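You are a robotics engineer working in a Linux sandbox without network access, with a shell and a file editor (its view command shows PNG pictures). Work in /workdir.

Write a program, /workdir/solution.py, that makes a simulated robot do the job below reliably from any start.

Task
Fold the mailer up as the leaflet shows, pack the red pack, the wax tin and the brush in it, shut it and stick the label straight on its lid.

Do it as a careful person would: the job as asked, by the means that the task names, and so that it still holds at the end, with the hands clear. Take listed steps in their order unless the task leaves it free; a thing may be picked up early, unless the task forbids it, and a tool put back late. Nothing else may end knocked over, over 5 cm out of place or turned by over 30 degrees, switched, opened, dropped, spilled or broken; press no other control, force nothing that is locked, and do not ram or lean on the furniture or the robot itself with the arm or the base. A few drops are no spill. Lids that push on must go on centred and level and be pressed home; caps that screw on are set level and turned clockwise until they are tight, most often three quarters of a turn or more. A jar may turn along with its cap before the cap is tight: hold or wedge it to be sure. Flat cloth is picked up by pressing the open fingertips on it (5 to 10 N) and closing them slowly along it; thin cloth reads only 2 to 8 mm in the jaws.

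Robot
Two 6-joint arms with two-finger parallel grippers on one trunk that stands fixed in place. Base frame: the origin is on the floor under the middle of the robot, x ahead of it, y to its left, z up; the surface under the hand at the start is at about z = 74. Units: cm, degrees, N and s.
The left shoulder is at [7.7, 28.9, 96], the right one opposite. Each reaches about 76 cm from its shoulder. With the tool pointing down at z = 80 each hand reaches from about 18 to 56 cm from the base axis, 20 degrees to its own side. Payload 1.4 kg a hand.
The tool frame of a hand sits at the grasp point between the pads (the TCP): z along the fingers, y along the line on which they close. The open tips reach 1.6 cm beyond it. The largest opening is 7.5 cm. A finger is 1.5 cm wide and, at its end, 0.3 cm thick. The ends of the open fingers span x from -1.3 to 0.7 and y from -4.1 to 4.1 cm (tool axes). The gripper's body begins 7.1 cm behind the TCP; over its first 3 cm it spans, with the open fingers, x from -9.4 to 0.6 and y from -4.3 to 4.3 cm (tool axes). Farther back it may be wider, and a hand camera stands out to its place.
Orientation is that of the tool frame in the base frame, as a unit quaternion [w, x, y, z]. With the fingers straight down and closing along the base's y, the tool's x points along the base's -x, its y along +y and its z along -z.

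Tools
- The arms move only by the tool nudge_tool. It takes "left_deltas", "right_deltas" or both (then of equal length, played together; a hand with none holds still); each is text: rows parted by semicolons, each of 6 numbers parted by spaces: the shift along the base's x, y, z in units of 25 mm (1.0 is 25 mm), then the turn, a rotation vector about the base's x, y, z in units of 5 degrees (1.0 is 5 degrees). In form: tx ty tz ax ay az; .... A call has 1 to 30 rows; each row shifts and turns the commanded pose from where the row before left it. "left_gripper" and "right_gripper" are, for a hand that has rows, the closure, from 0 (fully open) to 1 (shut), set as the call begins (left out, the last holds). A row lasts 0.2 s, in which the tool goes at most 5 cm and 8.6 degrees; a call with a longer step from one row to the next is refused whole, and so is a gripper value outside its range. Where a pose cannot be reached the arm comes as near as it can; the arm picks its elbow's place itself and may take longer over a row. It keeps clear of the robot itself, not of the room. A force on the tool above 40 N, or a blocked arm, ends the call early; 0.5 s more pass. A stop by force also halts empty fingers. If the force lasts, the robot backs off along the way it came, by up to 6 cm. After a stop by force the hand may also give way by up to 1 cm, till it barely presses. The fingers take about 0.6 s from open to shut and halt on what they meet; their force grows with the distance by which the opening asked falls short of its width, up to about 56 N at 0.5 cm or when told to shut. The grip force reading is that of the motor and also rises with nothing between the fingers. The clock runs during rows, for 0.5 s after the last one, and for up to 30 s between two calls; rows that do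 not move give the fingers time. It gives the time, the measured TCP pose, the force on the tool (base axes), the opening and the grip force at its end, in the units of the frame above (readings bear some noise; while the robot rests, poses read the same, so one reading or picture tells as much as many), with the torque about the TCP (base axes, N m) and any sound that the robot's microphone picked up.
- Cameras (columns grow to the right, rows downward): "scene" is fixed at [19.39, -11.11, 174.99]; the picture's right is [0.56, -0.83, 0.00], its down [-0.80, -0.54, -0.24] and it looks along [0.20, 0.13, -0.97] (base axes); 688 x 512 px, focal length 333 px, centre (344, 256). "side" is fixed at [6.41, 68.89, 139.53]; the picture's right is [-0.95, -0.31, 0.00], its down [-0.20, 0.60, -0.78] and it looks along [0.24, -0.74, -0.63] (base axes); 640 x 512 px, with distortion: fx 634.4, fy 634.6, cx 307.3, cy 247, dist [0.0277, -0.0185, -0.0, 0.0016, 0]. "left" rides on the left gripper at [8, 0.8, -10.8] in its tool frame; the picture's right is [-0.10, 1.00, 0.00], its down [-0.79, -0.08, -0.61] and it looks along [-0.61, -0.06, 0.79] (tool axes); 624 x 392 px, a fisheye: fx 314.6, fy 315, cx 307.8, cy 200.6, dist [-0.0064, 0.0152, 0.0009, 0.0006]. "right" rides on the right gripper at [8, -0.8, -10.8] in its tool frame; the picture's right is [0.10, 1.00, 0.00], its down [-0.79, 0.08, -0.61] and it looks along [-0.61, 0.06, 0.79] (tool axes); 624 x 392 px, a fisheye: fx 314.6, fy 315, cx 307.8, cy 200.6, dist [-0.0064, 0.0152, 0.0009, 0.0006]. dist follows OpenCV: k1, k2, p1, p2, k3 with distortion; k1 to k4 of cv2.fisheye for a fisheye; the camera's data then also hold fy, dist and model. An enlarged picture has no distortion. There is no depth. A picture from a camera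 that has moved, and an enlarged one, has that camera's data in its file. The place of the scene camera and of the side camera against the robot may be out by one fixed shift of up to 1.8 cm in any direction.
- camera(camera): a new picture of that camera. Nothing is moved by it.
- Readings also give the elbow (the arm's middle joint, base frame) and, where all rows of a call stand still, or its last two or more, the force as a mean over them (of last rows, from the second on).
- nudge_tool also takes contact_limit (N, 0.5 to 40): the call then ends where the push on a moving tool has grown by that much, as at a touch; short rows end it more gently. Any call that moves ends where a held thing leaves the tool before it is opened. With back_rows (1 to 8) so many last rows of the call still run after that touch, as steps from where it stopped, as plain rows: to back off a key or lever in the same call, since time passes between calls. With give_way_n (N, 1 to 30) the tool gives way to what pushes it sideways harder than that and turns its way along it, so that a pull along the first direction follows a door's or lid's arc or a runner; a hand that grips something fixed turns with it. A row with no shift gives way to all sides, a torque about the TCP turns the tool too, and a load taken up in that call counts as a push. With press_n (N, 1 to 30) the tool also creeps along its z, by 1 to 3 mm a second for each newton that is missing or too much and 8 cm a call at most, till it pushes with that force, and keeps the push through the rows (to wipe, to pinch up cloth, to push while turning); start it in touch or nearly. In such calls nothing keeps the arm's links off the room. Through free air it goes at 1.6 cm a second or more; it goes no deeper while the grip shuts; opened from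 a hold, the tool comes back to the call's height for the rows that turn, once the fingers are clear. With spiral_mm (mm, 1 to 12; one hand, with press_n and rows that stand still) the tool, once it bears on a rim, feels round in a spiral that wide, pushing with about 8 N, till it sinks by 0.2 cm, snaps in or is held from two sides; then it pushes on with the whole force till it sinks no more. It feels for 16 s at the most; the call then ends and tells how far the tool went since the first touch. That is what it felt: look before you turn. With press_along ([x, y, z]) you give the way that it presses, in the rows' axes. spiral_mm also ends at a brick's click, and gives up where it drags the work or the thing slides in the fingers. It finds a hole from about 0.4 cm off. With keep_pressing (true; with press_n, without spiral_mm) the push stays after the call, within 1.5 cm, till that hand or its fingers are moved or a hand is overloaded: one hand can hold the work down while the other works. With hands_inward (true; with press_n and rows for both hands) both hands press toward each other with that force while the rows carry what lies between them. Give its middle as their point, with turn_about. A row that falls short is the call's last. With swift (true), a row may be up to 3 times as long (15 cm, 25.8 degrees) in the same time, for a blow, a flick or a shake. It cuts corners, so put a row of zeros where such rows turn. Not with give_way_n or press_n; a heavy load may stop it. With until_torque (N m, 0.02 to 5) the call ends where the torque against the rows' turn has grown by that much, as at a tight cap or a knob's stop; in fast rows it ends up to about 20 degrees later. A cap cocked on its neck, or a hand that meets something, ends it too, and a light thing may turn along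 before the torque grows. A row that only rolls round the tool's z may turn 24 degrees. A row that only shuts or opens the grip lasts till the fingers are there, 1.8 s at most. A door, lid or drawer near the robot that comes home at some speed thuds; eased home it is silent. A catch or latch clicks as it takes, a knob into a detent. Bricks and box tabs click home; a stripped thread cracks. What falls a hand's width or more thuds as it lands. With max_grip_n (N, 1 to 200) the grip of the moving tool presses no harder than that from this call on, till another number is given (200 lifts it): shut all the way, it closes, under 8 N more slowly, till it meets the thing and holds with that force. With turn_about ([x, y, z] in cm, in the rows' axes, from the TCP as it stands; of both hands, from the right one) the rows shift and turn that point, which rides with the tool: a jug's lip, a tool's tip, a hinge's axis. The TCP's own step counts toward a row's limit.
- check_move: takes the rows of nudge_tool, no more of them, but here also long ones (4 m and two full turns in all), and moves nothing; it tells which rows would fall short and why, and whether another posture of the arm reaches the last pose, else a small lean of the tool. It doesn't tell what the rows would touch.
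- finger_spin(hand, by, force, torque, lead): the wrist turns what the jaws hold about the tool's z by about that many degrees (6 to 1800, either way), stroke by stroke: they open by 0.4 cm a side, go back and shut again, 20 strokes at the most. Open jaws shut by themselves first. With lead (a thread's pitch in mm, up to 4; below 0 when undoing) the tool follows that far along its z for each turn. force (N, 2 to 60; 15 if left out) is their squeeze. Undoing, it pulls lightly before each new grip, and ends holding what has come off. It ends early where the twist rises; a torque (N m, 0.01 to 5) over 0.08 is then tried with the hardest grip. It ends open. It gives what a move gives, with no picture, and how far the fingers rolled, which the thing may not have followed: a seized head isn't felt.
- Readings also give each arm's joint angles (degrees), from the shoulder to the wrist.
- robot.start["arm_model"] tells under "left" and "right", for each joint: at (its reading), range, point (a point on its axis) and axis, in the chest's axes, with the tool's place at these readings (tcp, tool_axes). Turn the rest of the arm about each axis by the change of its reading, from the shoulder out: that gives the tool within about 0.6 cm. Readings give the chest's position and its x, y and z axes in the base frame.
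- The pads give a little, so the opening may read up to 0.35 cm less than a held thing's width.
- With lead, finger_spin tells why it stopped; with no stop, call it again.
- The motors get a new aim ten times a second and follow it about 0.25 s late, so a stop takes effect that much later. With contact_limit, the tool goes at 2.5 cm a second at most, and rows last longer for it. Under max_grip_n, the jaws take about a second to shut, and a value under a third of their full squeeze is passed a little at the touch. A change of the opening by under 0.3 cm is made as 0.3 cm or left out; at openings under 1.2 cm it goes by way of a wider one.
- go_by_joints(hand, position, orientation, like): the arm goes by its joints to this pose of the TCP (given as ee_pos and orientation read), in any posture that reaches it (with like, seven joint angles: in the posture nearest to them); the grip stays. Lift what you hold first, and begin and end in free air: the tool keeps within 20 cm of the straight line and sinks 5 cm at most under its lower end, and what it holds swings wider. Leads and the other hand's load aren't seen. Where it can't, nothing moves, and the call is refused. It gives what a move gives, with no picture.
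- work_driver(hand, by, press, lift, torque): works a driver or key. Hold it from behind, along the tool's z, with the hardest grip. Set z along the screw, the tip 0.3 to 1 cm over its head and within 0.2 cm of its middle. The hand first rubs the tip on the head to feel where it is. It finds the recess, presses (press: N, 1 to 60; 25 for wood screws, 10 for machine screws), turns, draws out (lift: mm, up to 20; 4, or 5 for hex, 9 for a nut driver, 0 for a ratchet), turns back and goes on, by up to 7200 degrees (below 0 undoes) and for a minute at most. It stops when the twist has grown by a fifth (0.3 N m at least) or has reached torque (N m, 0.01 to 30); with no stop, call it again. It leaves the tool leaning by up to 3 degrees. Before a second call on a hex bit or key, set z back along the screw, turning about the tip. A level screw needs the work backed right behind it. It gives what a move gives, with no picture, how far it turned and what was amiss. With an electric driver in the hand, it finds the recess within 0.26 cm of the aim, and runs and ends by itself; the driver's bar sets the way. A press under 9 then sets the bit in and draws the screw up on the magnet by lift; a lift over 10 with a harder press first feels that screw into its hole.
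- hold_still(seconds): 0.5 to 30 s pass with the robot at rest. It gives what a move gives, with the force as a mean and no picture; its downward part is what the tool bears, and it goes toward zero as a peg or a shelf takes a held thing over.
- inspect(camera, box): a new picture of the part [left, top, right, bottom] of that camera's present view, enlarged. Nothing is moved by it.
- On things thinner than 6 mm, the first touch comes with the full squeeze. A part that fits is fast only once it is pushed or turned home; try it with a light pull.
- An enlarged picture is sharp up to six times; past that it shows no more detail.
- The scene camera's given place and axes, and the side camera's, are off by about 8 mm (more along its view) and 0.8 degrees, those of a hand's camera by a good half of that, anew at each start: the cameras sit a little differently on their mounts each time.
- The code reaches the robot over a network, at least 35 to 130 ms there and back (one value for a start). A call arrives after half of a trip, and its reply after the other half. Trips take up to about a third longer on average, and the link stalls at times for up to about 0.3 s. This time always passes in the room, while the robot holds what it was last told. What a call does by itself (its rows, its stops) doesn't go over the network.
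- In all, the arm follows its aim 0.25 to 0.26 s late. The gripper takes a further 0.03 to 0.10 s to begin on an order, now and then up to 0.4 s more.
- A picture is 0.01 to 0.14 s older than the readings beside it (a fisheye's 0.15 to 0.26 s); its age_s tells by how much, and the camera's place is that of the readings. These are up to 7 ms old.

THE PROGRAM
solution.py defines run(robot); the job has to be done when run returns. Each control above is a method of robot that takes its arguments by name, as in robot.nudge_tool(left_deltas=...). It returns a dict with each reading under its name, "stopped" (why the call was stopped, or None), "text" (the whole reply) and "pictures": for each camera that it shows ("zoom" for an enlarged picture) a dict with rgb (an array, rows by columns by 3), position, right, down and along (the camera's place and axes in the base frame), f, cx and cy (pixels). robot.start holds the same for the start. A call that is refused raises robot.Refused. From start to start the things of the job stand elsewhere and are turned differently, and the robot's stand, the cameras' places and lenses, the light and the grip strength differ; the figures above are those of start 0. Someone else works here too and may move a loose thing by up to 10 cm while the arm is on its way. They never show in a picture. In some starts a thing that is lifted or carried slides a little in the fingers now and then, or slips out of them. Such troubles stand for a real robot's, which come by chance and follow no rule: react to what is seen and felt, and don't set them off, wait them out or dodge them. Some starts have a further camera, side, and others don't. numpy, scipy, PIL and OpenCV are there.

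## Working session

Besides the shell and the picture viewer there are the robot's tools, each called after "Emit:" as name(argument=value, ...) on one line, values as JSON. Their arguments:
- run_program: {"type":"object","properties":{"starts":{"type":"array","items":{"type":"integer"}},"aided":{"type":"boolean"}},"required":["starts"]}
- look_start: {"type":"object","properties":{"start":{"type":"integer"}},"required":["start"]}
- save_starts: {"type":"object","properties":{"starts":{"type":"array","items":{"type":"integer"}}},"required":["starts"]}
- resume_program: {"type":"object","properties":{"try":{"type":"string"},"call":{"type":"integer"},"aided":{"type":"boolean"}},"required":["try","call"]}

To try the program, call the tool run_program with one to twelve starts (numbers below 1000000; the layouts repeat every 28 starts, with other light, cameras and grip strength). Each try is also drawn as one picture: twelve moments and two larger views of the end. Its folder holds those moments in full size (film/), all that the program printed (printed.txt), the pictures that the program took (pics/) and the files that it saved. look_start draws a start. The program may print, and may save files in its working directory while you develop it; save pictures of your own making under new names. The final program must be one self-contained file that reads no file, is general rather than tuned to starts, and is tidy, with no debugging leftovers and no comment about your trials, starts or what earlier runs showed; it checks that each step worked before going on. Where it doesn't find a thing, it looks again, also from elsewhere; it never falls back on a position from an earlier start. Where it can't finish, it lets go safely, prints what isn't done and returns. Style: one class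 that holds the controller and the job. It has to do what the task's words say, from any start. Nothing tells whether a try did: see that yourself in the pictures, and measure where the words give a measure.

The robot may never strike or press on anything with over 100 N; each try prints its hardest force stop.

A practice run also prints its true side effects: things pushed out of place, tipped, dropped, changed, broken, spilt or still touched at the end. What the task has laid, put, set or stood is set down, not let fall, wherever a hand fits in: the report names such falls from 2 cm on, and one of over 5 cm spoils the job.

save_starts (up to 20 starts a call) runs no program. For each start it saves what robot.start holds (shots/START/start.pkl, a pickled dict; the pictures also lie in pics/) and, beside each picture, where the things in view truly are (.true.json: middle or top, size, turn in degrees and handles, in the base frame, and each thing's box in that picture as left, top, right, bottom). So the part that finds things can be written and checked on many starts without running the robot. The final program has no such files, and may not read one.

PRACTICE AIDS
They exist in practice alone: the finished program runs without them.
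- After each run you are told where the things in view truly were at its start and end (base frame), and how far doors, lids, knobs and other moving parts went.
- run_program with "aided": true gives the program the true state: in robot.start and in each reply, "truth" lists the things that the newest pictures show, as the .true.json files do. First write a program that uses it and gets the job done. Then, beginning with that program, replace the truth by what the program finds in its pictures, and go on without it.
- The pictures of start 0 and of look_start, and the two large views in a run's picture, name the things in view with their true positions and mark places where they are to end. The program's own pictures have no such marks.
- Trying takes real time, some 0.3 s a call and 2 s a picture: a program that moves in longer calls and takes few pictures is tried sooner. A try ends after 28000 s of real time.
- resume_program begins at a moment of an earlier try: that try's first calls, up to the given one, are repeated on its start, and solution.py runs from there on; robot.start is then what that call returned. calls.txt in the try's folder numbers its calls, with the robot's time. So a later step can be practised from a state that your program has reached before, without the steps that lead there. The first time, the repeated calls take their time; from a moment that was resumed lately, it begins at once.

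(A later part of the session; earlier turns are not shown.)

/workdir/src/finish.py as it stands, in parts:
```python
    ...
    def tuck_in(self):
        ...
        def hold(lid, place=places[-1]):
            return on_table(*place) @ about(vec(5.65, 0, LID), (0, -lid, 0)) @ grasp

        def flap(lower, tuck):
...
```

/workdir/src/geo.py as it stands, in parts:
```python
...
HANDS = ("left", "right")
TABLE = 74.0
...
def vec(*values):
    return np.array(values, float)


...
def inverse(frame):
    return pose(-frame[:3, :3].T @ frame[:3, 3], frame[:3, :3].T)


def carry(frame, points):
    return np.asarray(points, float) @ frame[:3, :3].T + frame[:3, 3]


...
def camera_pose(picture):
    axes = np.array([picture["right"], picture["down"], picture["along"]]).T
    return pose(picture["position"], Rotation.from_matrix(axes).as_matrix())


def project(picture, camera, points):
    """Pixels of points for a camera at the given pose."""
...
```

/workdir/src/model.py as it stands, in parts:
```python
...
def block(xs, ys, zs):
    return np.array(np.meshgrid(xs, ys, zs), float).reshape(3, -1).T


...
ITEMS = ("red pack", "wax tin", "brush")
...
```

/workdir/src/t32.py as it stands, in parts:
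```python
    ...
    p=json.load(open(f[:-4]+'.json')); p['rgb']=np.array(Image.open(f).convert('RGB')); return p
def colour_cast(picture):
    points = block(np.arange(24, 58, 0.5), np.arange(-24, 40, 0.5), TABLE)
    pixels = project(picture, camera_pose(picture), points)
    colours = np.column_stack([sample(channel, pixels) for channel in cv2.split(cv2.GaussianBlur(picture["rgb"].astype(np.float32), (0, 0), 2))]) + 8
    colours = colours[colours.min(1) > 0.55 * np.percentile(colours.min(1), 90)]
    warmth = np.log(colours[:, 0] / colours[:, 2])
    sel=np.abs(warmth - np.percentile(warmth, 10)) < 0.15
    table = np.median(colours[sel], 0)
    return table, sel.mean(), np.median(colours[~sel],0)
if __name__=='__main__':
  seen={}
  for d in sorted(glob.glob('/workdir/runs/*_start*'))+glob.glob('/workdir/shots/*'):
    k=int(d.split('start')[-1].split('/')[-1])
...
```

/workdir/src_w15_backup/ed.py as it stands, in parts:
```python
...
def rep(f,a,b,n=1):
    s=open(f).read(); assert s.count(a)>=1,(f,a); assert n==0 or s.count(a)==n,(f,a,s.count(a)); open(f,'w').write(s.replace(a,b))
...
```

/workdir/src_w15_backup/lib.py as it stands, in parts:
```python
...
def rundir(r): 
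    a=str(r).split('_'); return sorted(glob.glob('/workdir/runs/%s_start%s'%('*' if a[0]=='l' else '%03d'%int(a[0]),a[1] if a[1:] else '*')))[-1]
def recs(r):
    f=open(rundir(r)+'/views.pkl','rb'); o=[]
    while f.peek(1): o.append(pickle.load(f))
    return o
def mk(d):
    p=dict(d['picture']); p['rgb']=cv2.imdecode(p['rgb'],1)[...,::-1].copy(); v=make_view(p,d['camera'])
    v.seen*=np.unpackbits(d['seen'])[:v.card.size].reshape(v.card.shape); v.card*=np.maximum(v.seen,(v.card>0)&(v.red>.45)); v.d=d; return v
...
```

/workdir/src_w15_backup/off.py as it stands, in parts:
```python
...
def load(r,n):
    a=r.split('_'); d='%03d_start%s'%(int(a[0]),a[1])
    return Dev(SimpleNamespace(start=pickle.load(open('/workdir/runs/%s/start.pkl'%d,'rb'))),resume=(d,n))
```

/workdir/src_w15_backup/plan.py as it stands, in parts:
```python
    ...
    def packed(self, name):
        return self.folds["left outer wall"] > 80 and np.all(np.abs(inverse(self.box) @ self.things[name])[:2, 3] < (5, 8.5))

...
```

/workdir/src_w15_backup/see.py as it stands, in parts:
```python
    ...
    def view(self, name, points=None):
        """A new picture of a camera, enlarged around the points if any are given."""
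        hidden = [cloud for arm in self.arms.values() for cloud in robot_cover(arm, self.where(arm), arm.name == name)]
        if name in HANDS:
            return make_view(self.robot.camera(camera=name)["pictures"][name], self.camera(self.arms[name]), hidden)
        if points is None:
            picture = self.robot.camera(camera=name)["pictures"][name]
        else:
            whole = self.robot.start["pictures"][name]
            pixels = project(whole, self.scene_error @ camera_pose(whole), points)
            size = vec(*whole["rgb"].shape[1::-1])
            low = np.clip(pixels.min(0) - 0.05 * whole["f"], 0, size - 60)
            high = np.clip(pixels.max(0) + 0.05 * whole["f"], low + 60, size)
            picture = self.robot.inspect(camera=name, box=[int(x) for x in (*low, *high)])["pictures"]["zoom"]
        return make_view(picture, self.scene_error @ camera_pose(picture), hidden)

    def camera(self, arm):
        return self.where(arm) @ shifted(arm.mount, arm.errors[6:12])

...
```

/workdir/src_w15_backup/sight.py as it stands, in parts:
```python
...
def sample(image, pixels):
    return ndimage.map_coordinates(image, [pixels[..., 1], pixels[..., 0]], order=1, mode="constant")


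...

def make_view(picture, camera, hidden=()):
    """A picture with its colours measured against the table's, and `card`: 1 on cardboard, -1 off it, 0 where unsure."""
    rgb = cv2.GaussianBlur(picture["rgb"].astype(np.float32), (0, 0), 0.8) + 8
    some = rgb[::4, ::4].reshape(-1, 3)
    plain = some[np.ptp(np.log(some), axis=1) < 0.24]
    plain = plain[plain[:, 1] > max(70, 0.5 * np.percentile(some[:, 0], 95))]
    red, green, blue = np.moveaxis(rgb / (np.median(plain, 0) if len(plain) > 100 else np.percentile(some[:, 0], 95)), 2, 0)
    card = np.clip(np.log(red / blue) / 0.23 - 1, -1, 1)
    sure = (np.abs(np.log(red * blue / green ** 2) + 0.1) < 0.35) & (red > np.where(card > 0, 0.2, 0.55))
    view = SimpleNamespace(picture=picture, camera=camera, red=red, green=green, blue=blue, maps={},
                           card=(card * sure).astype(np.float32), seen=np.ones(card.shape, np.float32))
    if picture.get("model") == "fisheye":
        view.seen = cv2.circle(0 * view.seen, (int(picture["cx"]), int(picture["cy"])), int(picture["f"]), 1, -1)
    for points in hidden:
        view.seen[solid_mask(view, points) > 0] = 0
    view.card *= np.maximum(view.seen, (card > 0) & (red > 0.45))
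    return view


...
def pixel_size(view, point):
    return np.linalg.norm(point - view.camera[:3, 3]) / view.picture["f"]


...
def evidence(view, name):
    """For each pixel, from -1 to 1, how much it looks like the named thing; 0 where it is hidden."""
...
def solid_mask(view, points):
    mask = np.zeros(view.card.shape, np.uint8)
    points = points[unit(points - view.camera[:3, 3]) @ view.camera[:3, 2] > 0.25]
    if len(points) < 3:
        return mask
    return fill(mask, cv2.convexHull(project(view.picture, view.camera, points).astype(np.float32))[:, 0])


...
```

```bash
cd /workdir/src; cat harness.py; sed -n 1,40p ctl.py; grep -n "SOLIDS\b" -A6 model.py | head -40; cat final.sh; cat ed.py
```

```text
import pickle, glob, time, traceback
np.set_printoptions(precision=2,suppress=True,linewidth=200)
TM={}
class Dev(MailerJob):
    def __init__(s,robot,resume=None):
        MailerJob.__init__(s,SimpleNamespace(start=pickle.load(open('/workdir/runs/%s/start.pkl'%resume[0],'rb'))) if resume else robot); s.n=0; s.truth={}; s.fresh={}; s.told={}; s.tbox=None; s.start0=None
        class W:
            start=robot.start
            def __getattr__(w,k):
                f=getattr(robot,k)
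                if k=='Refused': return f
                def g(**a):
                    s.n+=1; t=time.time(); r=f(**a); TM[k]=round(TM.get(k,0)+time.time()-t,1); s.note(r)
                    for l in r['text'].split('\n'):
                        if 'heard' in l: s.log('SOUND',l[:80])
                    return r
                return g
        s.robot=W(); s.note(robot.start)
        if resume:
            d='/workdir/runs/'+resume[0]
            s.__dict__.update(pickle.load(open(d+'/state%d.pkl'%resume[1],'rb'))); s.left,s.right=s.arms.values(); s.take(robot.start); [a.__dict__.setdefault('adrift',True) for a in s.arms.values()]
            W.start=pickle.load(open(d+'/start.pkl','rb'))
        pickle.dump(dict(W.start),open('start.pkl','wb'))
    def save(s):
        pickle.dump({k:v for k,v in s.__dict__.items() if k not in('robot','reply') and not callable(v)},open('state%d.pkl'%s.n,'wb'))
    def log(s,*a):
        with open('log.txt','a') as f: print(s.n,*a,file=f)
    def note(s,r):
        F={t['name']:t for t in r.get('truth') or []}; s.fresh.update(F); s.truth.update(F)
        if 'mailer' in F: s.tbox=on_table(*F['mailer']['centre'][:2],F['mailer']['yaw']+90)
        elif all('mailer %s wall top'%h in F for h in HANDS):
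            a,c=[np.array(F['mailer %s wall top'%h]['centre']) for h in HANDS]; d=a-c
            if min(a[2],c[2])>80: s.tbox=on_table(*(a+c)[:2]/2,np.degrees(np.arctan2(-d[0],d[1])))
    def view(s,name,*a,**k):
        v=MailerJob.view(s,name,*a,**k)
        with open('views.pkl','ab') as f: pickle.dump(dict(n=s.n,name=name,picture={**v.picture,'rgb':cv2.imencode('.jpg',v.picture['rgb'][...,::-1],[1,95,cv2.IMWRITE_JPEG_SAMPLING_FACTOR,0x111111])[1]},camera=v.camera,seen=np.packbits(v.seen>0),box=s.box,folds=dict(s.folds),things=dict(s.things),tbox=s.tbox,truth=s.truth,fresh=s.fresh,asked=getattr(s,'asked',None),G=getattr(s,'G',None)),f)
        return v
    def ts(s):
        F={n[7:]:t['now'] for n,t in s.truth.items() if 'now' in t}; m=s.fresh.get('mailer',{})
        return '%s t%s '%(place_of(s.G@s.tbox).round(1),m.get('tilt','?'))+' '.join(''.join(w[0] for w in n.split()).upper()+'=%.0f'%a for n,a in sorted(F.items()) if abs(a-s.told.get(n,0))>1.9 and not s.told.update({n:a}))
    def peek(s,tag):
        if not s.PEEK: return
        s.fresh={}
        for c in HANDS: s.view(c)
        s.log(tag,s.left.width,s.right.width,s.ts()); s.save()
    PEEK=True
    def fine(s,tag,h='right'):
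        for c in ('scene',h): s.view(c)
        s.log(tag,s.left.width,s.right.width,[s.truth['mailer '+n]['now'] for n in ('front wall','back wall',h+' outer wall',h+' wall top',h+' inner wall')],'t',s.truth['mailer']['tilt'],*[carry(inverse(s.box)@s.where(a),TIP).round(1) for a in s.arms.values()]); s.save()
    def look(s,*names,**k):
        s.fresh={}; s.asked=names
        try: fit=MailerJob.look(s,*names,**k)
        finally: s.asked=None
        ab=lambda n:''.join(w[0] for w in n.split()).upper()
        if s.tbox is None: s.log('look',place_of(s.box).round(1),'s%.2f'%fit.share,*['%s=%.0f'%(ab(n),a) for n,a in s.folds.items() if abs(a-s.told.get(n,0))>3 and not s.told.update({n:a})])
        else:
            T={n[7:]:t['now'] for n,t in s.fresh.items() if 'now' in t}; e=place_of(inverse(s.G@s.tbox)@s.box)
            s.log('look',s.ts(),*['ERR',e.round(1)]*bool(np.abs(e/(.45,.45,2.5)).max()>1),*['s%.2f'%fit.share]*bool(fit.share<.85),*['%s?%.0f/%.0f'%(ab(n),s.folds[n],a) for n,a in T.items() if abs(s.folds[n]-a)>(4 if n in names+('back wall',) else 15)])
        s.save()
    MAXT=3
    def calibrate(s):
        MailerJob.calibrate(s); s.G=s.box@inverse(s.tbox) if s.tbox is not None else None
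    def send(s,orders,*a,**k):
        try: return MailerJob.send(s,orders,*a,**k)
        except Trouble as e: s.log('STOP',s.left.angles[2].round(),s.right.angles[2].round(),[f.name for f in traceback.extract_stack()[-7:-2]]); raise
def _init(e,*a):
    Exception.__init__(e,*a)
    with open('log.txt','a') as f: print('  Trouble',str(e)[:100],traceback.extract_stack()[-3].name,file=f)
    TM['tr']=TM.get('tr',0)+1
    if TM['tr']>Dev.MAXTR: raise RuntimeError('too many troubles')
Dev.MAXTR=4
Trouble.__init__=_init
def run(robot):
    try: go(robot)
    except Exception as e: print('FAILED',repr(e)[:200],[(f.name,f.lineno) for f in traceback.extract_tb(e.__traceback__)[1:]])
    print(TM,round(time.process_time()))
def trace(s,cams=('scene',)):
    snd=s.send
    def f(orders,*a,**k):
        try: snd(orders,*a,**k)
        finally:
            s.fresh={}
            for c in cams: s.view(c,s.mailer_points(s.box))
            s.log([x.lineno for x in traceback.extract_stack() if x.name not in('f','play','move','go','urge','settle','jaws','travel','rise')][-1],s.ts(),*['%s%s'%(h[0],carry(inverse(s.box)@s.where(s.arms[h]),TIP).round(1)) for h in orders])
    s.send=f


class Trouble(Exception):
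    """A step did not work out."""


class MailerJob:
    """Drives both arms; folds, packs, shuts and labels the mailer."""

    def __init__(self, robot):
        self.robot = robot
        self.reply = robot.start
        self.arms = {name: make_arm(robot.start, name) for name in HANDS}
        self.left, self.right = self.arms.values()
        for arm in self.arms.values():
            arm.command = read_pose(robot.start, arm.name)
            arm.trim = np.zeros(6)
            arm.push = np.zeros(3)
            arm.mount = inverse(arm.command) @ camera_pose(robot.start["pictures"][arm.name])
            arm.tips = None
            arm.adrift = False
        self.scene_error = np.eye(4)
        self.cameras = HANDS
        self.box = on_table(33, 0)
        self.folds = dict.fromkeys(PANELS, 0.0)
        self.things = {}
        self.bare = None
        self.clicked = False
        self.nip_places = {name: cycle((-0.75, -1.0, -0.5)) for name in PANELS}
        self.scan_shifts = cycle(((0, 0, 0), (0, 0, 0), (0, 5, -4), (4, -4, -2), (-4, 0, -5)))
        self.take(robot.start)

    # Motion

    def take(self, reply):
        self.reply = reply
        self.clicked |= "click" in reply.get("text", "")
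        for arm in self.arms.values():
            angles = np.array(reply[arm.name + "_joint angles"])[JOINTS]
            tool, places, axes = chain(arm, angles)
141:SOLIDS = {
142-    "red pack": block((-3.1, 3.1), (-2.25, 2.25), (0, 1.7)),
143-    "wax tin": np.array([(*2.5 * cos_sin(angle), z) for angle in range(0, 360, 20) for z in (0, 1.7)]),
144-    "brush": np.vstack([block((-3.5, 3.5), (-1.7, 1.7), (0, 1.0)), block((-3.1, 3.1), (-1.4, 1.4), 1.8)]),
145-    "label feeder": block((-5.9, 5.9), (-6, 6), (0, 7.5)),
146-    "leaflet": np.vstack([block(0, (-20, 20), 0), block(12, (-20, 20), 26.5)]),
147-}
--
153:    corners = SOLIDS[name]
154-    if name == "leaflet":
155-        return np.linspace(np.linspace(*corners[:2], 25), np.linspace(*corners[2:], 25), 18).reshape(-1, 3)
156-    grid = block(*(np.linspace(low, high, int(high - low) + 1) for low, high in zip(corners.min(0), corners.max(0))))
157-    faces = ConvexHull(corners).equations
158-    return np.vstack([corners, grid[np.abs((grid @ faces[:, :3].T + faces[:, 3]).max(1)) < 0.3]])
#!/bin/bash
cd /workdir/src; cat geo.py model.py sight.py const.py ctl.py see.py plan.py fold.py finish.py | grep -v "self\.log(\|self\.peek(" > ../solution.py
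printf '\n\ndef run(robot):\n    MailerJob(robot).run()\n' >> ../solution.py; python3 -m py_compile ../solution.py
import re
def rep(f,a,b,n=1):
    s=open(f).read(); assert s.count(a)>=1,(f,a); assert n==0 or s.count(a)==n,(f,a,s.count(a)); open(f,'w').write(s.replace(a,b))
def put(f,name,text):
    """replace a def (method or function) by text"""
    s=open(f).read(); m=re.search(r'^( *)def %s\(.*?(?=^\1(def |@|# )|^\S|\Z)'%name,s,re.S|re.M); assert m,(f,name)
    tail=re.search(r'\n*\Z',m[0])[0]
    open(f,'w').write(s[:m.start()]+(text.strip('\n')+tail if text.strip() else '')+s[m.end():])
```

```bash
cd /workdir/src; sed -n 40,400p ctl.py
```

```text
            tool, places, axes = chain(arm, angles)
            slope = np.c_[np.radians(np.cross(axes, tool[:3, 3] - places)), axes].T
            miss = difference(read_pose(reply, arm.name), tool)
            arm.angles = angles + np.clip(np.linalg.lstsq(slope, miss, rcond=1e-3)[0], -0.06, 0.06)
            arm.width = reply[arm.name + "_gripper_width"]
        return reply

    def where(self, arm):
        return true_pose(arm, arm.angles, arm.way)

    def aimed(self, arm):
        return true_pose(arm, arm.aim, 0.0)

    def order(self, arm, aim, push):
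        """The pose to command so that the arm comes to rest at `aim` and pushes with `push`."""
        tool, places, axes = chain(arm, aim)
        friction = FRICTION * vec(1, 0.3 + 0.07 * weight_torques(arm, aim)[1], 1, 1, 1, 1)
        lead = DROOP + arm.trim + arm.way * (friction + PLAY)
        angles = aim + lead + np.cross(axes, tool[:3, 3] - places) @ push / 100 / GAIN
        return chain(arm, np.clip(angles, arm.limits[:, 0] - 0.5, arm.limits[:, 1] + 0.5))[0]

    def send(self, orders, rest=2, **options):
        """Play lists of commanded poses, one list for each hand named."""
        arms = [self.arms[name] for name in orders]
        ahead = list(zip(*(poses + poses[-1:] * rest for poses in orders.values())))
        while ahead:
            rows, done, last = [], [], [arm.command for arm in arms]
            for index, poses in enumerate(ahead):
                steps = np.array([difference(*pair) for pair in zip(poses, last)])
                parts = int(max(1, np.ceil(np.linalg.norm(steps.reshape(-1, 2, 3), axis=2) / vec(4.9, 8.4)).max()))
                if len(rows) + parts > 30:
                    break
                rows, done, last = rows + [steps / parts / np.repeat([2.5, 5], 3)] * parts, done + [index] * parts, poses
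            text = {arm.name + "_deltas": ";".join(" ".join("%.5f" % x for x in row[i]) for row in rows) for i, arm in enumerate(arms)}
            try:
                reply = self.take(self.robot.nudge_tool(**text, **options))
            except self.robot.Refused as refusal:
                reply = {**self.reply, "stopped": str(refusal)}
            short = [key + " " + str(reply[key]) for key in reply if "out of reach" in key]
            if short: self.log('SHORT', short[0][-90:])
            for arm in arms:
                arm.adrift |= bool(short)
            short = [text for text in short for cm, degrees in re.findall(r"by ([\d.]+) cm and ([\d.]+) deg", text)
                     if float(cm) > 1 or float(degrees) > 12]
            for arm, commanded in zip(arms, last):
                arm.command = read_pose(reply, arm.name) if reply["stopped"] or short else commanded
            if "left the tool" in (reply["stopped"] or ""):
                row = re.search(r"row (\d+)", reply["stopped"])
                ahead = ahead[done[int(row[1]) - 1 if row else -1]:]
            elif reply["stopped"] or short:
                for arm in arms:
                    arm.aim, arm.push, arm.trim, arm.adrift = arm.angles.copy(), np.zeros(3), np.zeros(6), True
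                raise Trouble(reply["stopped"] or short[0])
            else:
                ahead = ahead[done[-1] + 1:]

    def move(self, paths, speed=8.0, push=None, grip=None, within=None, **options):
        """Lead the real tools through lists of poses, all hands in step."""
        paths = {name: [self.aimed(self.arms[name])] + (list(p) if isinstance(p, list) else [p]) for name, p in paths.items()}
        tracks = {name: [] for name in paths}
        stages = max(map(len, paths.values())) - 1
        ramp = max(np.linalg.norm((push or {}).get(name, 0) - self.arms[name].push) for name in paths) / 2.0
        for k in range(stages):
            legs = {name: (p[min(k, len(p) - 1)], p[min(k + 1, len(p) - 1)]) for name, p in paths.items()}
            gaps = {name: difference(b, a) for name, (a, b) in legs.items()}
            rows = [max(np.linalg.norm(gap[:3]) / (0.2 * speed), np.linalg.norm(gap[3:]) / min(7.5, 1.2 * speed)) for gap in gaps.values()]
            count = int(max(1, ramp / stages, *np.ceil(rows)))
            for name in paths:
                tracks[name] += [shifted(legs[name][0], gaps[name] * (i + 1) / count) for i in range(count)]
        aims = {}
        for name, track in tracks.items():
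            aims[name] = [self.arms[name].aim]
            for goal in track:
                aim, miss = solve(self.arms[name], goal, aims[name][-1])
                if miss > 0.5:
                    raise Trouble("the %s arm cannot reach %s %s" % (name, goal[:3, 3].round(), aim.round()))
                aims[name].append(aim)
        self.play(aims, push, grip, within, **options)

    def play(self, aims, push=None, grip=None, within=None, **options):
        """Lead the arms through lists of joint angles."""
        orders = {}
        for name in aims:
            arm = self.arms[name]
            pushes = np.linspace(arm.push, (push or {}).get(name, np.zeros(3)), len(aims[name]))
            orders[name] = []
            for aim, arm.push in zip(aims[name][1:], pushes[1:]):
                way = np.clip(arm.way + (aim - arm.aim) / 0.1, -1, 1)
                arm.trim *= np.exp(-np.abs(aim - arm.aim) / 8 - np.abs(way - arm.way))
                arm.aim, arm.way = aim, way
                orders[name].append(self.order(arm, aim, arm.push))
            arm.adrift |= arm.push.any()
        options.update({name + "_gripper": float(np.clip(1 - width / 7.5, 0, 1)) for name, width in (grip or {}).items()})
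        self.send(orders, **options)
        if within:
            self.settle(list(aims), within)

    def settle(self, names, within):
        """In free air, correct the commands till the tools rest where they should."""
        for _ in range(3):
            orders = {}
            for name in names:
                arm = self.arms[name]
                if np.linalg.norm(difference(self.aimed(arm), self.where(arm))[:3]) > within:
                    miss = arm.aim + PLAY * arm.way - arm.angles
                    off = np.abs(miss) > vec(0.15, 0.2, 0.2, 0.35, 0.4, 0.8)
                    same = miss * arm.way > 0
                    arm.trim = np.where(off, np.where(same, arm.trim + 0.8 * miss, -0.1 * np.sign(miss)), arm.trim)
                    arm.way = np.where(off, np.sign(miss), arm.way)
                    orders[name] = [self.order(arm, arm.aim, arm.push)]
            if not orders:
                break
            self.send(orders)

    def urge(self, goals, most=16, axes=(0, 0, 1), rounds=6, **options):
        """Bring hands to poses against a resistance along the given axes, pushing harder where they fall short."""
        push = {name: self.arms[name].push for name in goals}
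        for _ in range(rounds):
            self.move(goals, 4, push, **options)
            misses = {name: (goal - self.where(self.arms[name]))[:3, 3] * axes for name, goal in goals.items()}
            push = {name: np.clip(push[name] + np.clip(2.6 * miss, -3, 3), -most, (most, most, 0)) for name, miss in misses.items()}
            if all(np.linalg.norm(push[name] - self.arms[name].push) < 0.9 for name in goals):
                break

    def postures(self, arm, goal, slack=0.4):
        """Joint angles that reach the goal, or None."""
        wrist = carry(goal, (-4.4, 0, -16.6)) - arm.points[0]
        seed = vec(np.degrees(np.arctan2(wrist[1], wrist[0])), 25, 100, 45, 90, 0)
        halfway = shifted(goal, difference(true_pose(arm, seed, 0.0), goal) / 2)
        angles, miss = solve(arm, goal, solve(arm, halfway, seed)[0])
        return angles if miss < slack else None

    def route(self, arm, goal, width, extra):
        """Joint angles along a way to the goal that keeps clear of everything known."""
        end = self.postures(arm, goal)
        if end is None:
            raise Trouble("the %s arm cannot reach %s" % (arm.name, goal[:3, 3].round()))
        obstacles = self.obstacles(arm)
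        wide = max(arm.width, width or 0)
        nodes = [arm.aim, end]
        ends = [(self.aimed(arm), room(arm, arm.aim, wide, obstacles)), (goal, room(arm, end, wide, obstacles))]

        def marks(angles):
            return carry(chain(arm, angles)[0], [(0, 0, 0), (10, 0, -12), (-9, 0, -8)])

        def free(a, b):
            count = int(max(np.abs(b - a) @ vec(0.7, 0.5, 0.5, 0.4, 0.3, 0.2) / 2.0, 2))
            for share in np.random.default_rng(0).permutation(np.arange(1, count + 1) / count):
                angles = a + (b - a) * share
                due = min(gap - 0.25 + 0.15 * np.linalg.norm(marks(angles) - marks(node), axis=1).min() for node, (_, gap) in zip(nodes, ends))
                if room(arm, angles, wide, obstacles) < min(2.0 + extra, due):
                    return False
            return True

        known, rng = {}, np.random.default_rng(1)
        for attempt in range(6):
            for node, (frame, _) in zip(nodes[:2], ends):
                steps = [np.r_[UP * rise - back * frame[:3, 2], 0, 0, 0] for rise, back in ((6, 0), (14, 0), (24, 0), (0, 7), (8, 8))]
                if attempt > 1:
                    steps = rng.normal((-2, 6 * arm.side, 12, 0, -10, 0), (7, 10, 8, 15, 15, 25), (8, 6))
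                nodes += [solve(arm, shifted(frame, step), node)[0] for step in steps if attempt]
            flat = np.array([marks(node).ravel() for node in nodes])
            cost = cdist(flat, flat) + 0.1 * cdist(nodes, nodes) + 5
            while True:
                for (i, j), passable in known.items():
                    cost[i, j] = cost[j, i] = cost[i, j] * passable
                before = dijkstra(cost, indices=1, return_predecessors=True)[1]
                if before[0] < 0:
                    break
                route = [0]
                while route[-1] != 1:
                    route.append(before[route[-1]])
                legs = list(zip(route, route[1:]))
                if all(known[leg] if leg in known else known.setdefault(leg, free(nodes[leg[0]], nodes[leg[1]])) for leg in legs):
                    aims = [arm.aim]
                    for i, j in legs:
                        count = int(max(np.linalg.norm(marks(nodes[i]) - marks(nodes[j]), axis=1).max() / 2.6, np.abs(nodes[i] - nodes[j]).max() / 7)) + 1
                        aims += [*np.linspace(nodes[i], nodes[j], count + 1)[1:], nodes[j]]
                    return aims
        raise Trouble("no clear way for the %s arm to %s" % (arm.name, goal[:3, 3].round()))

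    def anchor(self, arm):
        """Name the commanded pose outright, as it is in doubt after a push or a move that fell short."""
        command = self.order(arm, arm.aim, np.zeros(3))
        x, y, z, w = Rotation.from_matrix(command[:3, :3]).as_quat().tolist()
        with suppress(self.robot.Refused):
            self.take(self.robot.go_by_joints(hand=arm.name, position=command[:3, 3].tolist(), orientation=[w, x, y, z],
                                              like=list(self.reply[arm.name + "_joint angles"])))
            arm.command, arm.push, arm.adrift = command, np.zeros(3), False

    def relax(self, arm):
        """End a push, and leave the hand where it is."""
        arm.aim, arm.push, arm.adrift = arm.angles - PLAY * arm.way, np.zeros(3), True
        self.anchor(arm)
        if arm.adrift:
            self.go(arm, self.aimed(arm), rest=0)

    def travel(self, arm, goal, grip=None, extra=0.0, **options):
        for attempt in range(3):
            if arm.adrift or np.linalg.norm((self.where(arm) - self.aimed(arm))[:3, 3]) > 1.3:
                self.anchor(arm)
            aims = self.route(arm, goal, grip, extra + attempt)
            try:
                return self.play({arm.name: aims}, grip=None if grip is None else {arm.name: grip}, **options)
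            except Trouble:
                if attempt == 2:
                    raise

    def obstacles(self, arm, but=None):
        other = self.other(arm)
        found = [balls(block((15.5, 13, 10, 7, 4), np.arange(-42, 42, 2), (80.2, 82.7, 85.2)), 2),
                 balls(block(6, (-30, 30), (88, 92, 96)), 7.5), arm_balls(other, other.angles), hand_balls(self.where(other))]
        if "label feeder" not in self.things:
            found.append(balls(block(np.arange(20, 60, 4), np.arange(-40, 56, 4), TABLE + 3), 4.7))
        else:
            found.append(balls(carry(self.things["label feeder"], LABEL_END)))
        found.append(balls(self.mailer_points(self.box), CARD / 2))
        return np.vstack(found + [balls(carry(frame, solid_points(name)), 0.3) for name, frame in self.things.items() if name != but])

    def other(self, arm):
        return self.left if arm is self.right else self.right

    def at(self, point, rotation, tip=TIP):
        return self.box @ tip_at(point, rotation, tip)

    def go(self, arm, path, speed=12, press=None, grip=None, **options):
        """Move one hand; `press` is a downward force, or a force in the mailer's frame."""
        push = None if press is None else {arm.name: -UP * press if np.isscalar(press) else self.box[:3, :3] @ press}
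        self.move({arm.name: path}, speed, push, None if grip is None else {arm.name: grip}, **options)

    def jaws(self, arm, width, force=200):
        """Set the opening; under a force limit the fingers are slow, so wait till they stand."""
        for rest in (4, 5, 4, 4):
            before = arm.width
            self.move({arm.name: self.aimed(arm)}, push={arm.name: arm.push}, grip={arm.name: width}, max_grip_n=force, rest=rest)
            if force == 200 or arm.width < width + 0.35 or before - arm.width < 0.9:
                break

    def rise(self, arm, height):
        if arm.push.any():
            self.go(arm, pose(0.7 * UP) @ self.where(arm), speed=3, rest=0)
        self.go(arm, pose(height * UP) @ self.aimed(arm))

    def park(self, arm):
        self.travel(arm, pose((32, 40 * arm.side, 97), lean(arm, 50, 5)), 7.5, max_grip_n=200)
```

```bash
cd /workdir/src; cat > p_.py <<'E'
from ed import *
rep('sight.py','''def make_view(picture, camera, hidden=()):''','''def colour_cast(picture):
    """How a camera tints the grey table, taken from the least brown of the bright places in front of the robot."""
    pixels = project(picture, camera_pose(picture), block(np.arange(24, 58, 0.5), np.arange(-24, 40, 0.5), TABLE))
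    channels = cv2.split(cv2.GaussianBlur(picture["rgb"].astype(np.float32), (0, 0), 2))
    colours = np.column_stack([sample(channel, pixels) for channel in channels]) + 8
    colours = colours[colours.min(1) > 0.55 * np.percentile(colours.min(1), 90)]
    warmth = np.log(colours[:, 0] / colours[:, 2])
    table = np.median(colours[np.abs(warmth - np.percentile(warmth, 10)) < 0.15], 0)
    return (table / table[1]).astype(np.float32)


def make_view(picture, camera, cast, hidden):''')
rep('sight.py','''rgb = cv2.GaussianBlur(picture["rgb"].astype(np.float32), (0, 0), 0.8) + 8''','''rgb = (cv2.GaussianBlur(picture["rgb"].astype(np.float32), (0, 0), 0.8) + 8) / cast''')
rep('sight.py','axis=1) < 0.24]','axis=1) < 0.22]')
rep('see.py','self.camera(self.arms[name]), hidden)','self.camera(self.arms[name]), self.casts[name], hidden)')
rep('see.py','camera_pose(picture), hidden)','camera_pose(picture), self.casts[name], hidden)')
rep('ctl.py','''        self.cameras = HANDS
''','''        self.cameras = HANDS
        self.casts = {name: colour_cast(robot.start["pictures"][name]) for name in ("scene", *HANDS)}
''')
rep('lib.py',"v=make_view(p,d['camera'])","v=make_view(p,d['camera'],d.get('cast',1),())")
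rep('lib.py',"""    return o
def mk""","""    st=pickle.load(open(rundir(r)+'/start.pkl','rb')); c={n:colour_cast(p) for n,p in st['pictures'].items()}
    for d in o: d['cast']=c[d['name']]
    return o
def mk""")
E
python3 p_.py; cat finish.py; ls /workdir/runs | grep "^1\(3[5-9]\|40\)" | tr '\n' ' '
```

```text
    # Shutting and labelling

    def hold_tuck(self, arm):
        """Take the tuck flap, and hold the lid upright and the mailer down."""
        def spot(u, z):
            return self.at((u, arm.side * 4.5, z), lean(arm, 90, 35))

        u = carry(panel_frame("tuck flap", self.folds), (26.5, 0, 0))[0]
        self.travel(arm, spot(u, 25), 5, max_grip_n=200, within=0.25)
        self.go(arm, spot(u, 19.8))
        self.go(arm, spot(5.65, 19.8), grip=2)
        self.jaws(arm, 0)
        self.held(arm, 0.1, 0.7)
        self.go(arm, spot(5.65, 19.6), 3, 7)
        self.folds.update({"lid": 0, "tuck flap": 0})

    def wing_spot(self, arm, u, v):
        return self.at((u, arm.side * v, 11.8), lean(arm, 90, 60 - 6 * arm.side), (-0.5, -arm.side * 2.7, 1.55))

    def pinch_wing(self, arm):
        """Wrap a wing of the upright lid around with one finger, and pinch it to the lid."""
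        self.travel(arm, self.wing_spot(arm, 8.5, 12), 5.4, max_grip_n=200, within=0.3)
        self.go(arm, [self.wing_spot(arm, *point) for point in ((4.5, 12), (2.1, 11.3), (1.5, 9), (2, 7.2), (2.9, 6.3))], 5)
        self.jaws(arm, 0, 40)
        self.held(arm, 0.38, 1.3)
        self.folds[arm.name + " lid wing"] = 170

    def leave_wing(self, arm):
        self.jaws(arm, 5.4)
        self.go(arm, [self.wing_spot(arm, 2.5, 8.5), self.wing_spot(arm, 2.5, 12)], 8)
        self.folds[arm.name + " lid wing"] = 92

    def crease_tuck(self, arm):
        grasp = inverse(self.box) @ self.aimed(arm)

        def spot(tilt):
            return self.box @ about(vec(5.65, 0, 17.1), (0, -tilt, 0)) @ grasp

        top = self.reach_of(arm, spot, range(20, 66, 3))
        self.go(arm, [spot(tilt) for tilt in np.linspace(0, top, 8)], 6)
        self.peek('bent %d' % top)
        self.go(arm, [spot(tilt) for tilt in np.linspace(top, top / 2, 4)], 8)
        self.let_go(arm, 3, 5)

    def tuck_in(self):
        """The right hand leads the lid down by its edge; the left bends the flap under, so that it enters behind the front wall."""
        arm, other = self.left, self.right
        grasp, places = inverse(self.box) @ self.aimed(other), np.linspace(place_of(self.box), self.make_room("tuck"), 9)

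        def hold(lid, place=places[-1]):
            return on_table(*place) @ about(vec(5.65, 0, LID), (0, -lid, 0)) @ grasp

        def flap(lower, tuck):
            frame = self.box @ panel_frame("tuck flap", {"back wall": 90, "lid": self.folds["lid"] + self.folds["back wall"] - 90 + lower, "tuck flap": tuck})
            rotation = self.box[:3, :3] @ lean(arm, 90, 36, -tuck / 12)
            return tip_at(carry(frame, (26, 1.5, 0)), rotation, vec(0.3, -3.5, 1.55)), frame[:3, :3] @ vec(0.3, 0, 2 + tuck / 40)

        def bend(*lowered):
            self.go(other, hold(52), 5, 3)
            self.folds["lid"] = 50
            self.look("lid", "tuck flap")
            self.travel(arm, flap(0, self.folds["tuck flap"] - 25)[0], 7, max_grip_n=200, within=0.25)
            for lower, tuck in [*product([0], np.linspace(self.folds["tuck flap"] + 10, 112, 5)), *product(lowered, [112])]:
                spot, push = flap(lower, tuck)
                self.move({arm.name: spot, other.name: hold(52 + 1.15 * lower)}, 3, {arm.name: push, other.name: -push * (1, 1, 0.5)}, rest=1)
                if tuck > 111: self.peek('l%d %s' % (lower, (self.where(arm) - spot)[:3, 3].round(1)))
            self.move({arm.name: self.at((-0.5, 1.5, 14.5 - lower / 6), lean(arm, 90, 36), (0.3, 3.5, 1.55)), other.name: self.aimed(other)}, 4)
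            self.folds.update({"lid": self.folds["lid"] + lower, "tuck flap": 60 + 2 * lower})
            self.travel(arm, self.at((-5, 16, 15), lean(arm, 90, 30)))

        self.stand_by(arm)
        self.go(other, [hold(*stage) for stage in zip(np.linspace(0, 52, 9), places)], 5, 3)
        for lowered in [()] + [(6, 12, 18)] * 4:
            self.held(other, 0.38, 1.3)
            try:
                bend(*lowered)
                self.look("tuck flap")
            except Trouble:
                self.stand_by(arm)
                continue
            if lowered and self.folds["tuck flap"] > 82 and self.folds["base"] < 5:
                break
        else:
            raise Trouble("the tuck flap does not go in")
        self.folds["lid"] = 66
        self.touch_lid(5)
        self.let_go(other, 1.8, 7)
        self.folds["right lid wing"] = 100
        self.go(arm, self.lid_spot(0), 4, 8)
        self.folds.update({"lid": 90, "tuck flap": 88})
        self.rise(arm, 1.5)

    def lid_spot(self, height):
        return self.at((-2.5, 2, LID + 0.15 + height), lean(self.left, 90, 36), (0.3, 0, 1.55))

    def touch_lid(self, force):
        height = 8.15 * np.tan(np.radians(90 - max(self.folds["lid"], 55)))
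        self.travel(self.left, self.lid_spot(height + 1.5), 0, max_grip_n=200)
        self.go(self.left, self.lid_spot(height), 3, force)

    def press_lid(self):
        """Press the lid home; the fingertips feel whether it is down, the cameras see whether it springs up again."""
        self.touch_lid(3)
        self.go(self.left, self.lid_spot(0), 4, 14)
        gap = carry(inverse(self.box) @ self.where(self.left), (0.3, 0, 1.55))[2] - LID
        self.log('gap', gap)
        self.rise(self.left, 4)
        self.overlook("lid")
        if gap > 0.8 or self.folds["lid"] < 66:
            raise Trouble("the lid is not shut")
        self.folds["lid"] = 90
        self.look()

    def shut(self):
        def left_wing():
            self.hold_tuck(self.right)
            self.pinch_wing(self.left)
            self.leave_wing(self.left)
            self.let_go(self.right, 4, up=6)
            self.stand_by(self.left)
            self.stand_by(self.right)

        def right_wing():
            self.overlook("lid", "tuck flap")
            self.hold_tuck(self.left)
            self.pinch_wing(self.right)
            self.go(self.right, self.aimed(self.right), press=4)

        self.overlook("lid", "tuck flap")
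        self.insist("left lid wing", 62, left_wing, 4, "lid", "tuck flap", "left lid wing")
        self.folds["left lid wing"] = 96
        self.retry(right_wing, 4)
        self.crease_tuck(self.left)
        self.look("tuck flap")
        self.tuck_in()
        self.retry(self.press_lid)

    def reaches(self, arm, tool, width, across=np.inf, spare=0.5):
        """Whether an arm gets to a pose with room to spare, and with its links no farther than `across` on the other arm's side."""
        gap = min(clearance(arm.side, tool, width, CHEST), hand_corners(arm.side, tool, width)[:, 2].min() - TABLE)
        angles = self.postures(arm, tool, 0.05) if gap > spare else None
        return angles is not None and angles[2] < 149 and (-arm.side * arm_balls(arm, angles)[:, 1]).max() < across

    def hook_spots(self, angles, width, *points):
        """Poses that put the lower fingertip at points along and above the label on its feeder."""
        seat, tip = self.things["label feeder"] @ LABEL_SEAT, TIP - (0, angles[2] * width / 2, 0)
        return [seat @ tip_at((u, 0, z), label_hold(*angles), tip) for u, z in points]

    def plan_label(self):
        """The handiest way to take the label and lay it on the lid: the hand, its two orientations and the mailer's place."""
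        feeder = carry(self.things["label feeder"], solid_points("label feeder"))
        places, lid = [place_of(self.box)] + [vec(42, -5, yaw) for yaw in (0, -14, -24, -34, -44)], block(range(-6, 7), range(-10, 11), LID)

        @lru_cache(None)
        def takes(name, spare, *angles):
            arm, wide = self.arms[name], LABEL_DIPS[angles[0]]
            tools = self.hook_spots(angles, wide, (-5.1, -1.4), (-3.7, -1.4)) + self.hook_spots(angles, 0, (-3.1, 0.2), (-1, 5))
            return all(clearance(arm.side, tool, width, feeder, 2) > 0.2 and self.reaches(arm, tool, width, spare=spare)
                       for tool, width in zip(tools, (wide, wide, 0, 0)))

        @lru_cache(None)
        def lays(name, index, *angles):
            arm, tools = self.arms[name], [tip_at((u, 0, LID + z), label_hold(*angles)) for u, z in ((-2.8, 0.9), (-6, 2.5), (0, 7))]
            boxes = [on_table(*places[index] + (0, 0, yaw)) for yaw in ((5, -5) if index else (0,))]
            return (clearance(arm.side, tools[0], 1.4, lid, 2) > 0.3
                    and all(self.reaches(arm, box @ tool, 1.4, 11) for box in boxes for tool in tools))

        options = product((("left", 1), ("left", -1), ("right", -1)), np.arange(-60, 61, 7.5), LABEL_DIPS, (40, 54, 68, 76), range(len(places)))
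        costs = {(name, flip, skew, take, lay, index): (skew / 20 + self.arms[name].side / 2) ** 2 + ((take - 45) / 14) ** 2 + lay / 14 + 2 * np.sqrt(index)
                 for (name, flip), skew, take, lay, index in options}
        for spare, (name, flip, skew, take, lay, index) in product((0.5, 0, -0.6), sorted(costs, key=costs.get)):
            if takes(name, spare, take, skew, flip) and lays(name, index, lay, skew, flip):
                self.log('label plan', name, flip, skew, take, lay, places[index])
                return self.arms[name], (take, skew, flip), (lay, skew, flip), places[index]
        raise Trouble("the label cannot be reached")

    def take_label(self, arm, angles):
        """Lift the label's free end with one finger, close the other on it and peel it off."""
        seat, spots, wide = self.things["label feeder"] @ LABEL_SEAT, partial(self.hook_spots, angles), LABEL_DIPS[angles[0]]
        for depth in (1.4, 1.8, 1.1):
            self.travel(arm, *spots(wide, (-5.3, 1.5)), wide, max_grip_n=200, within=0.2)
            self.go(arm, spots(wide, (-5.1, -depth)), 4, within=0.2)
            self.peek('under')
            self.go(arm, spots(wide, (-3.7, -depth), (-3.1, 0.2)), 2, rest=0)
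            for width in np.linspace(wide, 0, int(wide) + 1)[1:]:
                self.go(arm, spots(width, (-3.1, 0.2)), 1, grip=width, rest=1)
            self.jaws(arm, 0)
            self.peek('pinched')
            self.go(arm, spots(0, (-2.6, 2), (-1, 5)), 3, rest=0)
            with suppress(Trouble):
                self.go(arm, spots(0, (0, 7.5)), 3, rest=0)
                self.go(arm, spots(0, (1, 10)), 3)
            self.peek('peeled')
            view = self.view(arm.name)
            if covered(evidence(view, "label"), solid_mask(view, carry(seat, block((-1, 4), (-2.5, 2.5), 0)))) <= 0:
                return
        raise Trouble("the label does not come off the feeder")

    def dab_spot(self, arm, u, height):
        return self.at((u, 0, LID + height), turn((0, 15, 0)) @ lean(arm, 80, 30), (0.3, 0, 1.55))

    def sight_label(self, arm):
        """With this hand's camera over the lid, find the label's place on it, or None."""
        lens, frame, obstacles, options = vec(8, 0, -10.8), self.box @ pose(LID * UP), self.obstacles(arm), []
        for aside, angles in product((0, 4, 8, 14), block((50, 75, 100, 125), (-25, -15, -5, 5), (0, 15, -15))):
            goal = self.at((0, arm.side * aside, LID + 19), lean(arm, *angles), lens)
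            options.append((np.arccos(unit(carry(inverse(goal), frame[:3, 3]) - lens) @ vec(-0.3, 0, 0.95)) + aside / 30, goal))
        for _, goal in sorted(options, key=lambda option: option[0]):
            angles = self.postures(arm, goal, 0.1)
            if angles is not None and room(arm, angles, 1, obstacles) > 1.3:
                self.travel(arm, goal, 0, max_grip_n=200)
                break
        seen = find_label([self.view(name, self.mailer_points(self.box)) for name in (*self.cameras[:-2], arm.name)], frame)
        return None if seen is None else place_of(inverse(frame) @ seen)

    def fetch_label(self):
        """Set the mailer right for the label and peel that off; gives the hand and its orientation over the lid."""
        self.sight_feeder()
        for _ in range(4):
            arm, take, lay, place = self.plan_label()
            if np.allclose(place, place_of(self.box)):
                break
            self.slide(place)
        self.park(self.right)
        if arm is self.right:
            self.travel(self.left, pose((16, 62, 102), lean(self.left, -60, 5)))
        self.take_label(arm, take)
        return arm, lay

    def lay_label(self, arm, dip, skew, flip):
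        """Set the label straight over the lid and lay it down, far end first; the other hand holds that end while this one lets go."""
        other, shift = self.other(arm), vec(1, 0, 0)
        arc = [vec(4.25, 0) + 7.3 * cos_sin(180 - angle) for angle in np.linspace(dip, 6, 5)]

        def spot(u, z):
            return self.at(shift + (u, 0, LID + z), label_hold(dip, skew, flip))

        self.travel(arm, spot(*arc[0] + (0, 5)), extra=2)
        for step in (partial(self.stand_by, other), self.look):
            with suppress(Trouble):
                step()
        for _ in range(3):
            self.go(arm, spot(*arc[0] + (0, 2.4)), 4, within=0.15)
            frame = self.box @ pose(shift + (4.25, 0, LID + 2.4), turn((0, dip, 0))) @ pose((-4.25, 0, 0))
            views = [self.view(name, self.mailer_points(self.box)) for name in self.cameras[:-2]]
            seen = find_label([view for view in views if unit((view.camera - frame)[:3, 3]) @ frame[:3, 2] > 0.45], frame)
            if seen is None:
                break
            twist = place_of(inverse(frame) @ seen)[2]
            self.log('air', twist, carry(inverse(self.box) @ seen, (4.25, 0, 0)))
            if abs(twist) < 4.5:
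                shift += np.clip((4.25, 0, 0) - carry(inverse(self.box) @ seen, (4.25, 0, 0)), (-1, -2, 0), (1, 2, 0))
                break
            skew -= 0.7 * twist
        with suppress(Trouble):
            self.go(arm, spot(*arc[0] + (0, 2)), 4, within=0.15)
            self.go(arm, [spot(*point) for point in arc], 3)
            self.travel(other, self.dab_spot(other, 3.1, 3), 0, max_grip_n=200, within=0.2)
            self.go(other, self.dab_spot(other, 3.1, 0), 3, 6)
        self.jaws(arm, 1.4)
        with suppress(Trouble):
            self.go(arm, [spot(-4, 1.4), spot(-5.2, 1.8), spot(-6, 2.5)], 2)
            self.go(arm, spot(-8, 3.2), 2)
        self.peek('left it')

    def rub_label(self, arm):
        """Press the label on from end to end; gives its place on the lid, or None."""
        self.rise(arm, 3)
        self.stand_by(arm)
        self.overlook()
        self.travel(arm, self.dab_spot(arm, 2, 2), 0, max_grip_n=200)
        for u in (2, 0.6, -0.8, -2.2, -3.5):
            self.go(arm, self.dab_spot(arm, u, 1.2), rest=0)
            self.go(arm, self.dab_spot(arm, u, 0), 3, 6)
            self.rise(arm, 1)
        return self.sight_label(arm)

    def sight_feeder(self):
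        for _ in range(3):
            known = self.things["label feeder"]
            self.hover(self.left, (known @ LABEL_SEAT)[:3, 3])
            view = self.view("left")
            self.things["label feeder"] = fit_solid([view], "label feeder", place_of(known) + block((0, -5, 5), (0, -5, 5), 0))[0]
            if np.linalg.norm((known - self.things["label feeder"])[:2, 3]) < 2:
                break

    def label(self):
        for _ in range(4):
            arm, angles = self.retry(self.fetch_label)
            self.lay_label(arm, *angles)
            place = self.retry(partial(self.rub_label, self.other(arm)))
            self.log('label', place, self.truth.get('label', {}).get('yaw', 0) - self.truth.get('mailer', {}).get('yaw', 0))
            if place is not None:
                break
        if place is None or abs(place[2]) > 6:
            raise Trouble("the label does not lie straight on the lid")

    def run(self):
        steps = (("measuring the blank", partial(self.retry, self.calibrate)), ("finding the things", partial(self.retry, self.survey)),
                 ("folding the mailer", self.fold_up), ("packing it", self.pack), ("shutting it", self.shut), ("labelling it", self.label))
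        for index, (_, step) in enumerate(steps):
            try:
                step()
                self.log('DONE', _); self.save()
            except (Trouble, ValueError, self.robot.Refused) as trouble:
                print("Stopped: %s. Not done: %s." % (trouble, ", ".join(name for name, _ in steps[index:])))
                self.withdraw()
                break
        for arm in self.arms.values():
            with suppress(Trouble):
                self.park(arm)
135_start29 135_start30 135_start31 135_start32 135_start34 135_start37 135_start39 135_start40 135_start45 135_start46 135_start48 135_start51 136_start51 137_start28 137_start33 137_start36 137_start41 137_start42 137_start44 137_start49 137_start50 137_start52 137_start55 137_start57 137_start79 138_start55 139_start35 139_start38 139_start43 139_start47 139_start53 139_start54 139_start56 139_start58 139_start64 139_start74 139_start83 139_start85 140_start74 
```

```bash
cd /workdir/src; cat > t33.py <<'E'
from lib import *
def area(v,box,name):
    if name=='brush':
        ev=((np.maximum(v.red,v.green)<0.42)&(np.abs(np.log(v.red/v.blue))<0.3)&(np.abs(np.log(v.red/v.green))<0.2)&(v.seen>0))
    else: ev=evidence(v,name)>0
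    m=solid_mask(v,carry(box,block((-4.8,4.8),(-8.2,8.2),6)))&solid_mask(v,carry(box,block((-4.8,4.8),(-8.2,8.2),(0,4))))
    return (ev*m).sum()*pixel_size(v,box[:3,3])**2
out={}
for r in sorted(glob.glob('/workdir/runs/13[579]_start*')):
    k=r.split('/')[-1].replace('start','')
    for d in recs(k):
        if d['folds']['left outer wall']>80 and d['folds']['left wall top']>60 and d['folds']['lid']<30 and d['asked'] in (('lid',),('lid','tuck flap')) and d['folds']['left lid wing']<60:
            v=mk(d)
            for n in ITEMS:
                t=d['truth'][n]['centre']; ins=bool(np.all(np.abs(carry(inverse(d['tbox']),vec(*t))[:2])<(6,9)))
                out.setdefault((d['name'],n,ins),[]).append((round(area(v,d['box'],n),1),k,d['n']))
for k,v in sorted(out.items()):
    v.sort(); print(k,len(v),np.percentile([x[0] for x in v],[0,5,50,95,100]),[(float(a),b,c) for a,b,c in (v[:3] if k[2] else v[-3:])])
E
time python3 t33.py
```

```text
('left', 'brush', False) 96 [0. 0. 0. 0. 0.] [(0.0, '139_85', 609), (0.0, '139_85', 649), (0.0, '139_85', 670)]
('left', 'brush', True) 32 [0.3  0.3  1.35 3.53 4.1 ] [(0.3, '137_28', 757), (0.3, '137_41', 542), (0.3, '139_38', 549)]
('left', 'red pack', False) 32 [0. 0. 0. 0. 0.] [(0.0, '139_64', 696), (0.0, '139_83', 641), (0.0, '139_85', 609)]
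('left', 'red pack', True) 96 [0.   0.   0.   3.75 4.8 ] [(0.0, '135_30', 669), (0.0, '135_30', 693), (0.0, '135_31', 497)]
('left', 'wax tin', False) 64 [0. 0. 0. 0. 0.] [(0.0, '139_83', 663), (0.0, '139_85', 609), (0.0, '139_85', 649)]
('left', 'wax tin', True) 64 [ 0.    0.    4.65 10.58 11.1 ] [(0.0, '135_30', 693), (0.0, '135_31', 519), (0.0, '135_32', 535)]
('right', 'brush', False) 96 [0.  0.  0.  0.6 0.9] [(0.7, '137_28', 733), (0.7, '139_43', 550), (0.9, '139_64', 744)]
('right', 'brush', True) 32 [0.1 0.2 0.7 2.  2.6] [(0.1, '139_54', 603), (0.2, '137_41', 543), (0.2, '139_35', 625)]
('right', 'red pack', False) 32 [0. 0. 0. 0. 0.] [(0.0, '139_64', 697), (0.0, '139_83', 642), (0.0, '139_85', 610)]
('right', 'red pack', True) 96 [11.3  12.97 17.5  20.32 21.2 ] [(11.3, '137_50', 552), (11.9, '137_57', 851), (12.1, '139_58', 919)]
('right', 'wax tin', False) 64 [0. 0. 0. 0. 0.] [(0.0, '139_83', 664), (0.0, '139_85', 610), (0.0, '139_85', 650)]
('right', 'wax tin', True) 64 [10.2  10.5  11.2  11.79 12.  ] [(10.2, '139_38', 497), (10.3, '135_40', 601), (10.4, '135_31', 542)]
('scene', 'brush', False) 96 [0.  0.  0.  0.2 0.8] [(0.2, '139_83', 683), (0.3, '139_64', 742), (0.8, '139_56', 623)]
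('scene', 'brush', True) 32 [ 0.    0.75  7.4  10.27 12.8 ] [(0.0, '137_44', 626), (0.2, '135_48', 644), (1.2, '135_39', 554)]
('scene', 'red pack', False) 32 [0. 0. 0. 0. 0.] [(0.0, '139_64', 695), (0.0, '139_83', 640), (0.0, '139_85', 608)]
('scene', 'red pack', True) 96 [ 0.   0.  28.5 30.2 31.2] [(0.0, '135_39', 554), (0.0, '135_46', 717), (0.0, '135_46', 739)]
('scene', 'wax tin', False) 64 [0. 0. 0. 0. 0.] [(0.0, '139_83', 662), (0.0, '139_85', 608), (0.0, '139_85', 648)]
('scene', 'wax tin', True) 64 [ 0.    0.   14.05 17.   17.5 ] [(0.0, '135_39', 554), (0.0, '135_46', 739), (0.0, '135_46', 796)]
real	0m26.323s
user	0m25.702s
sys	0m0.773s
```

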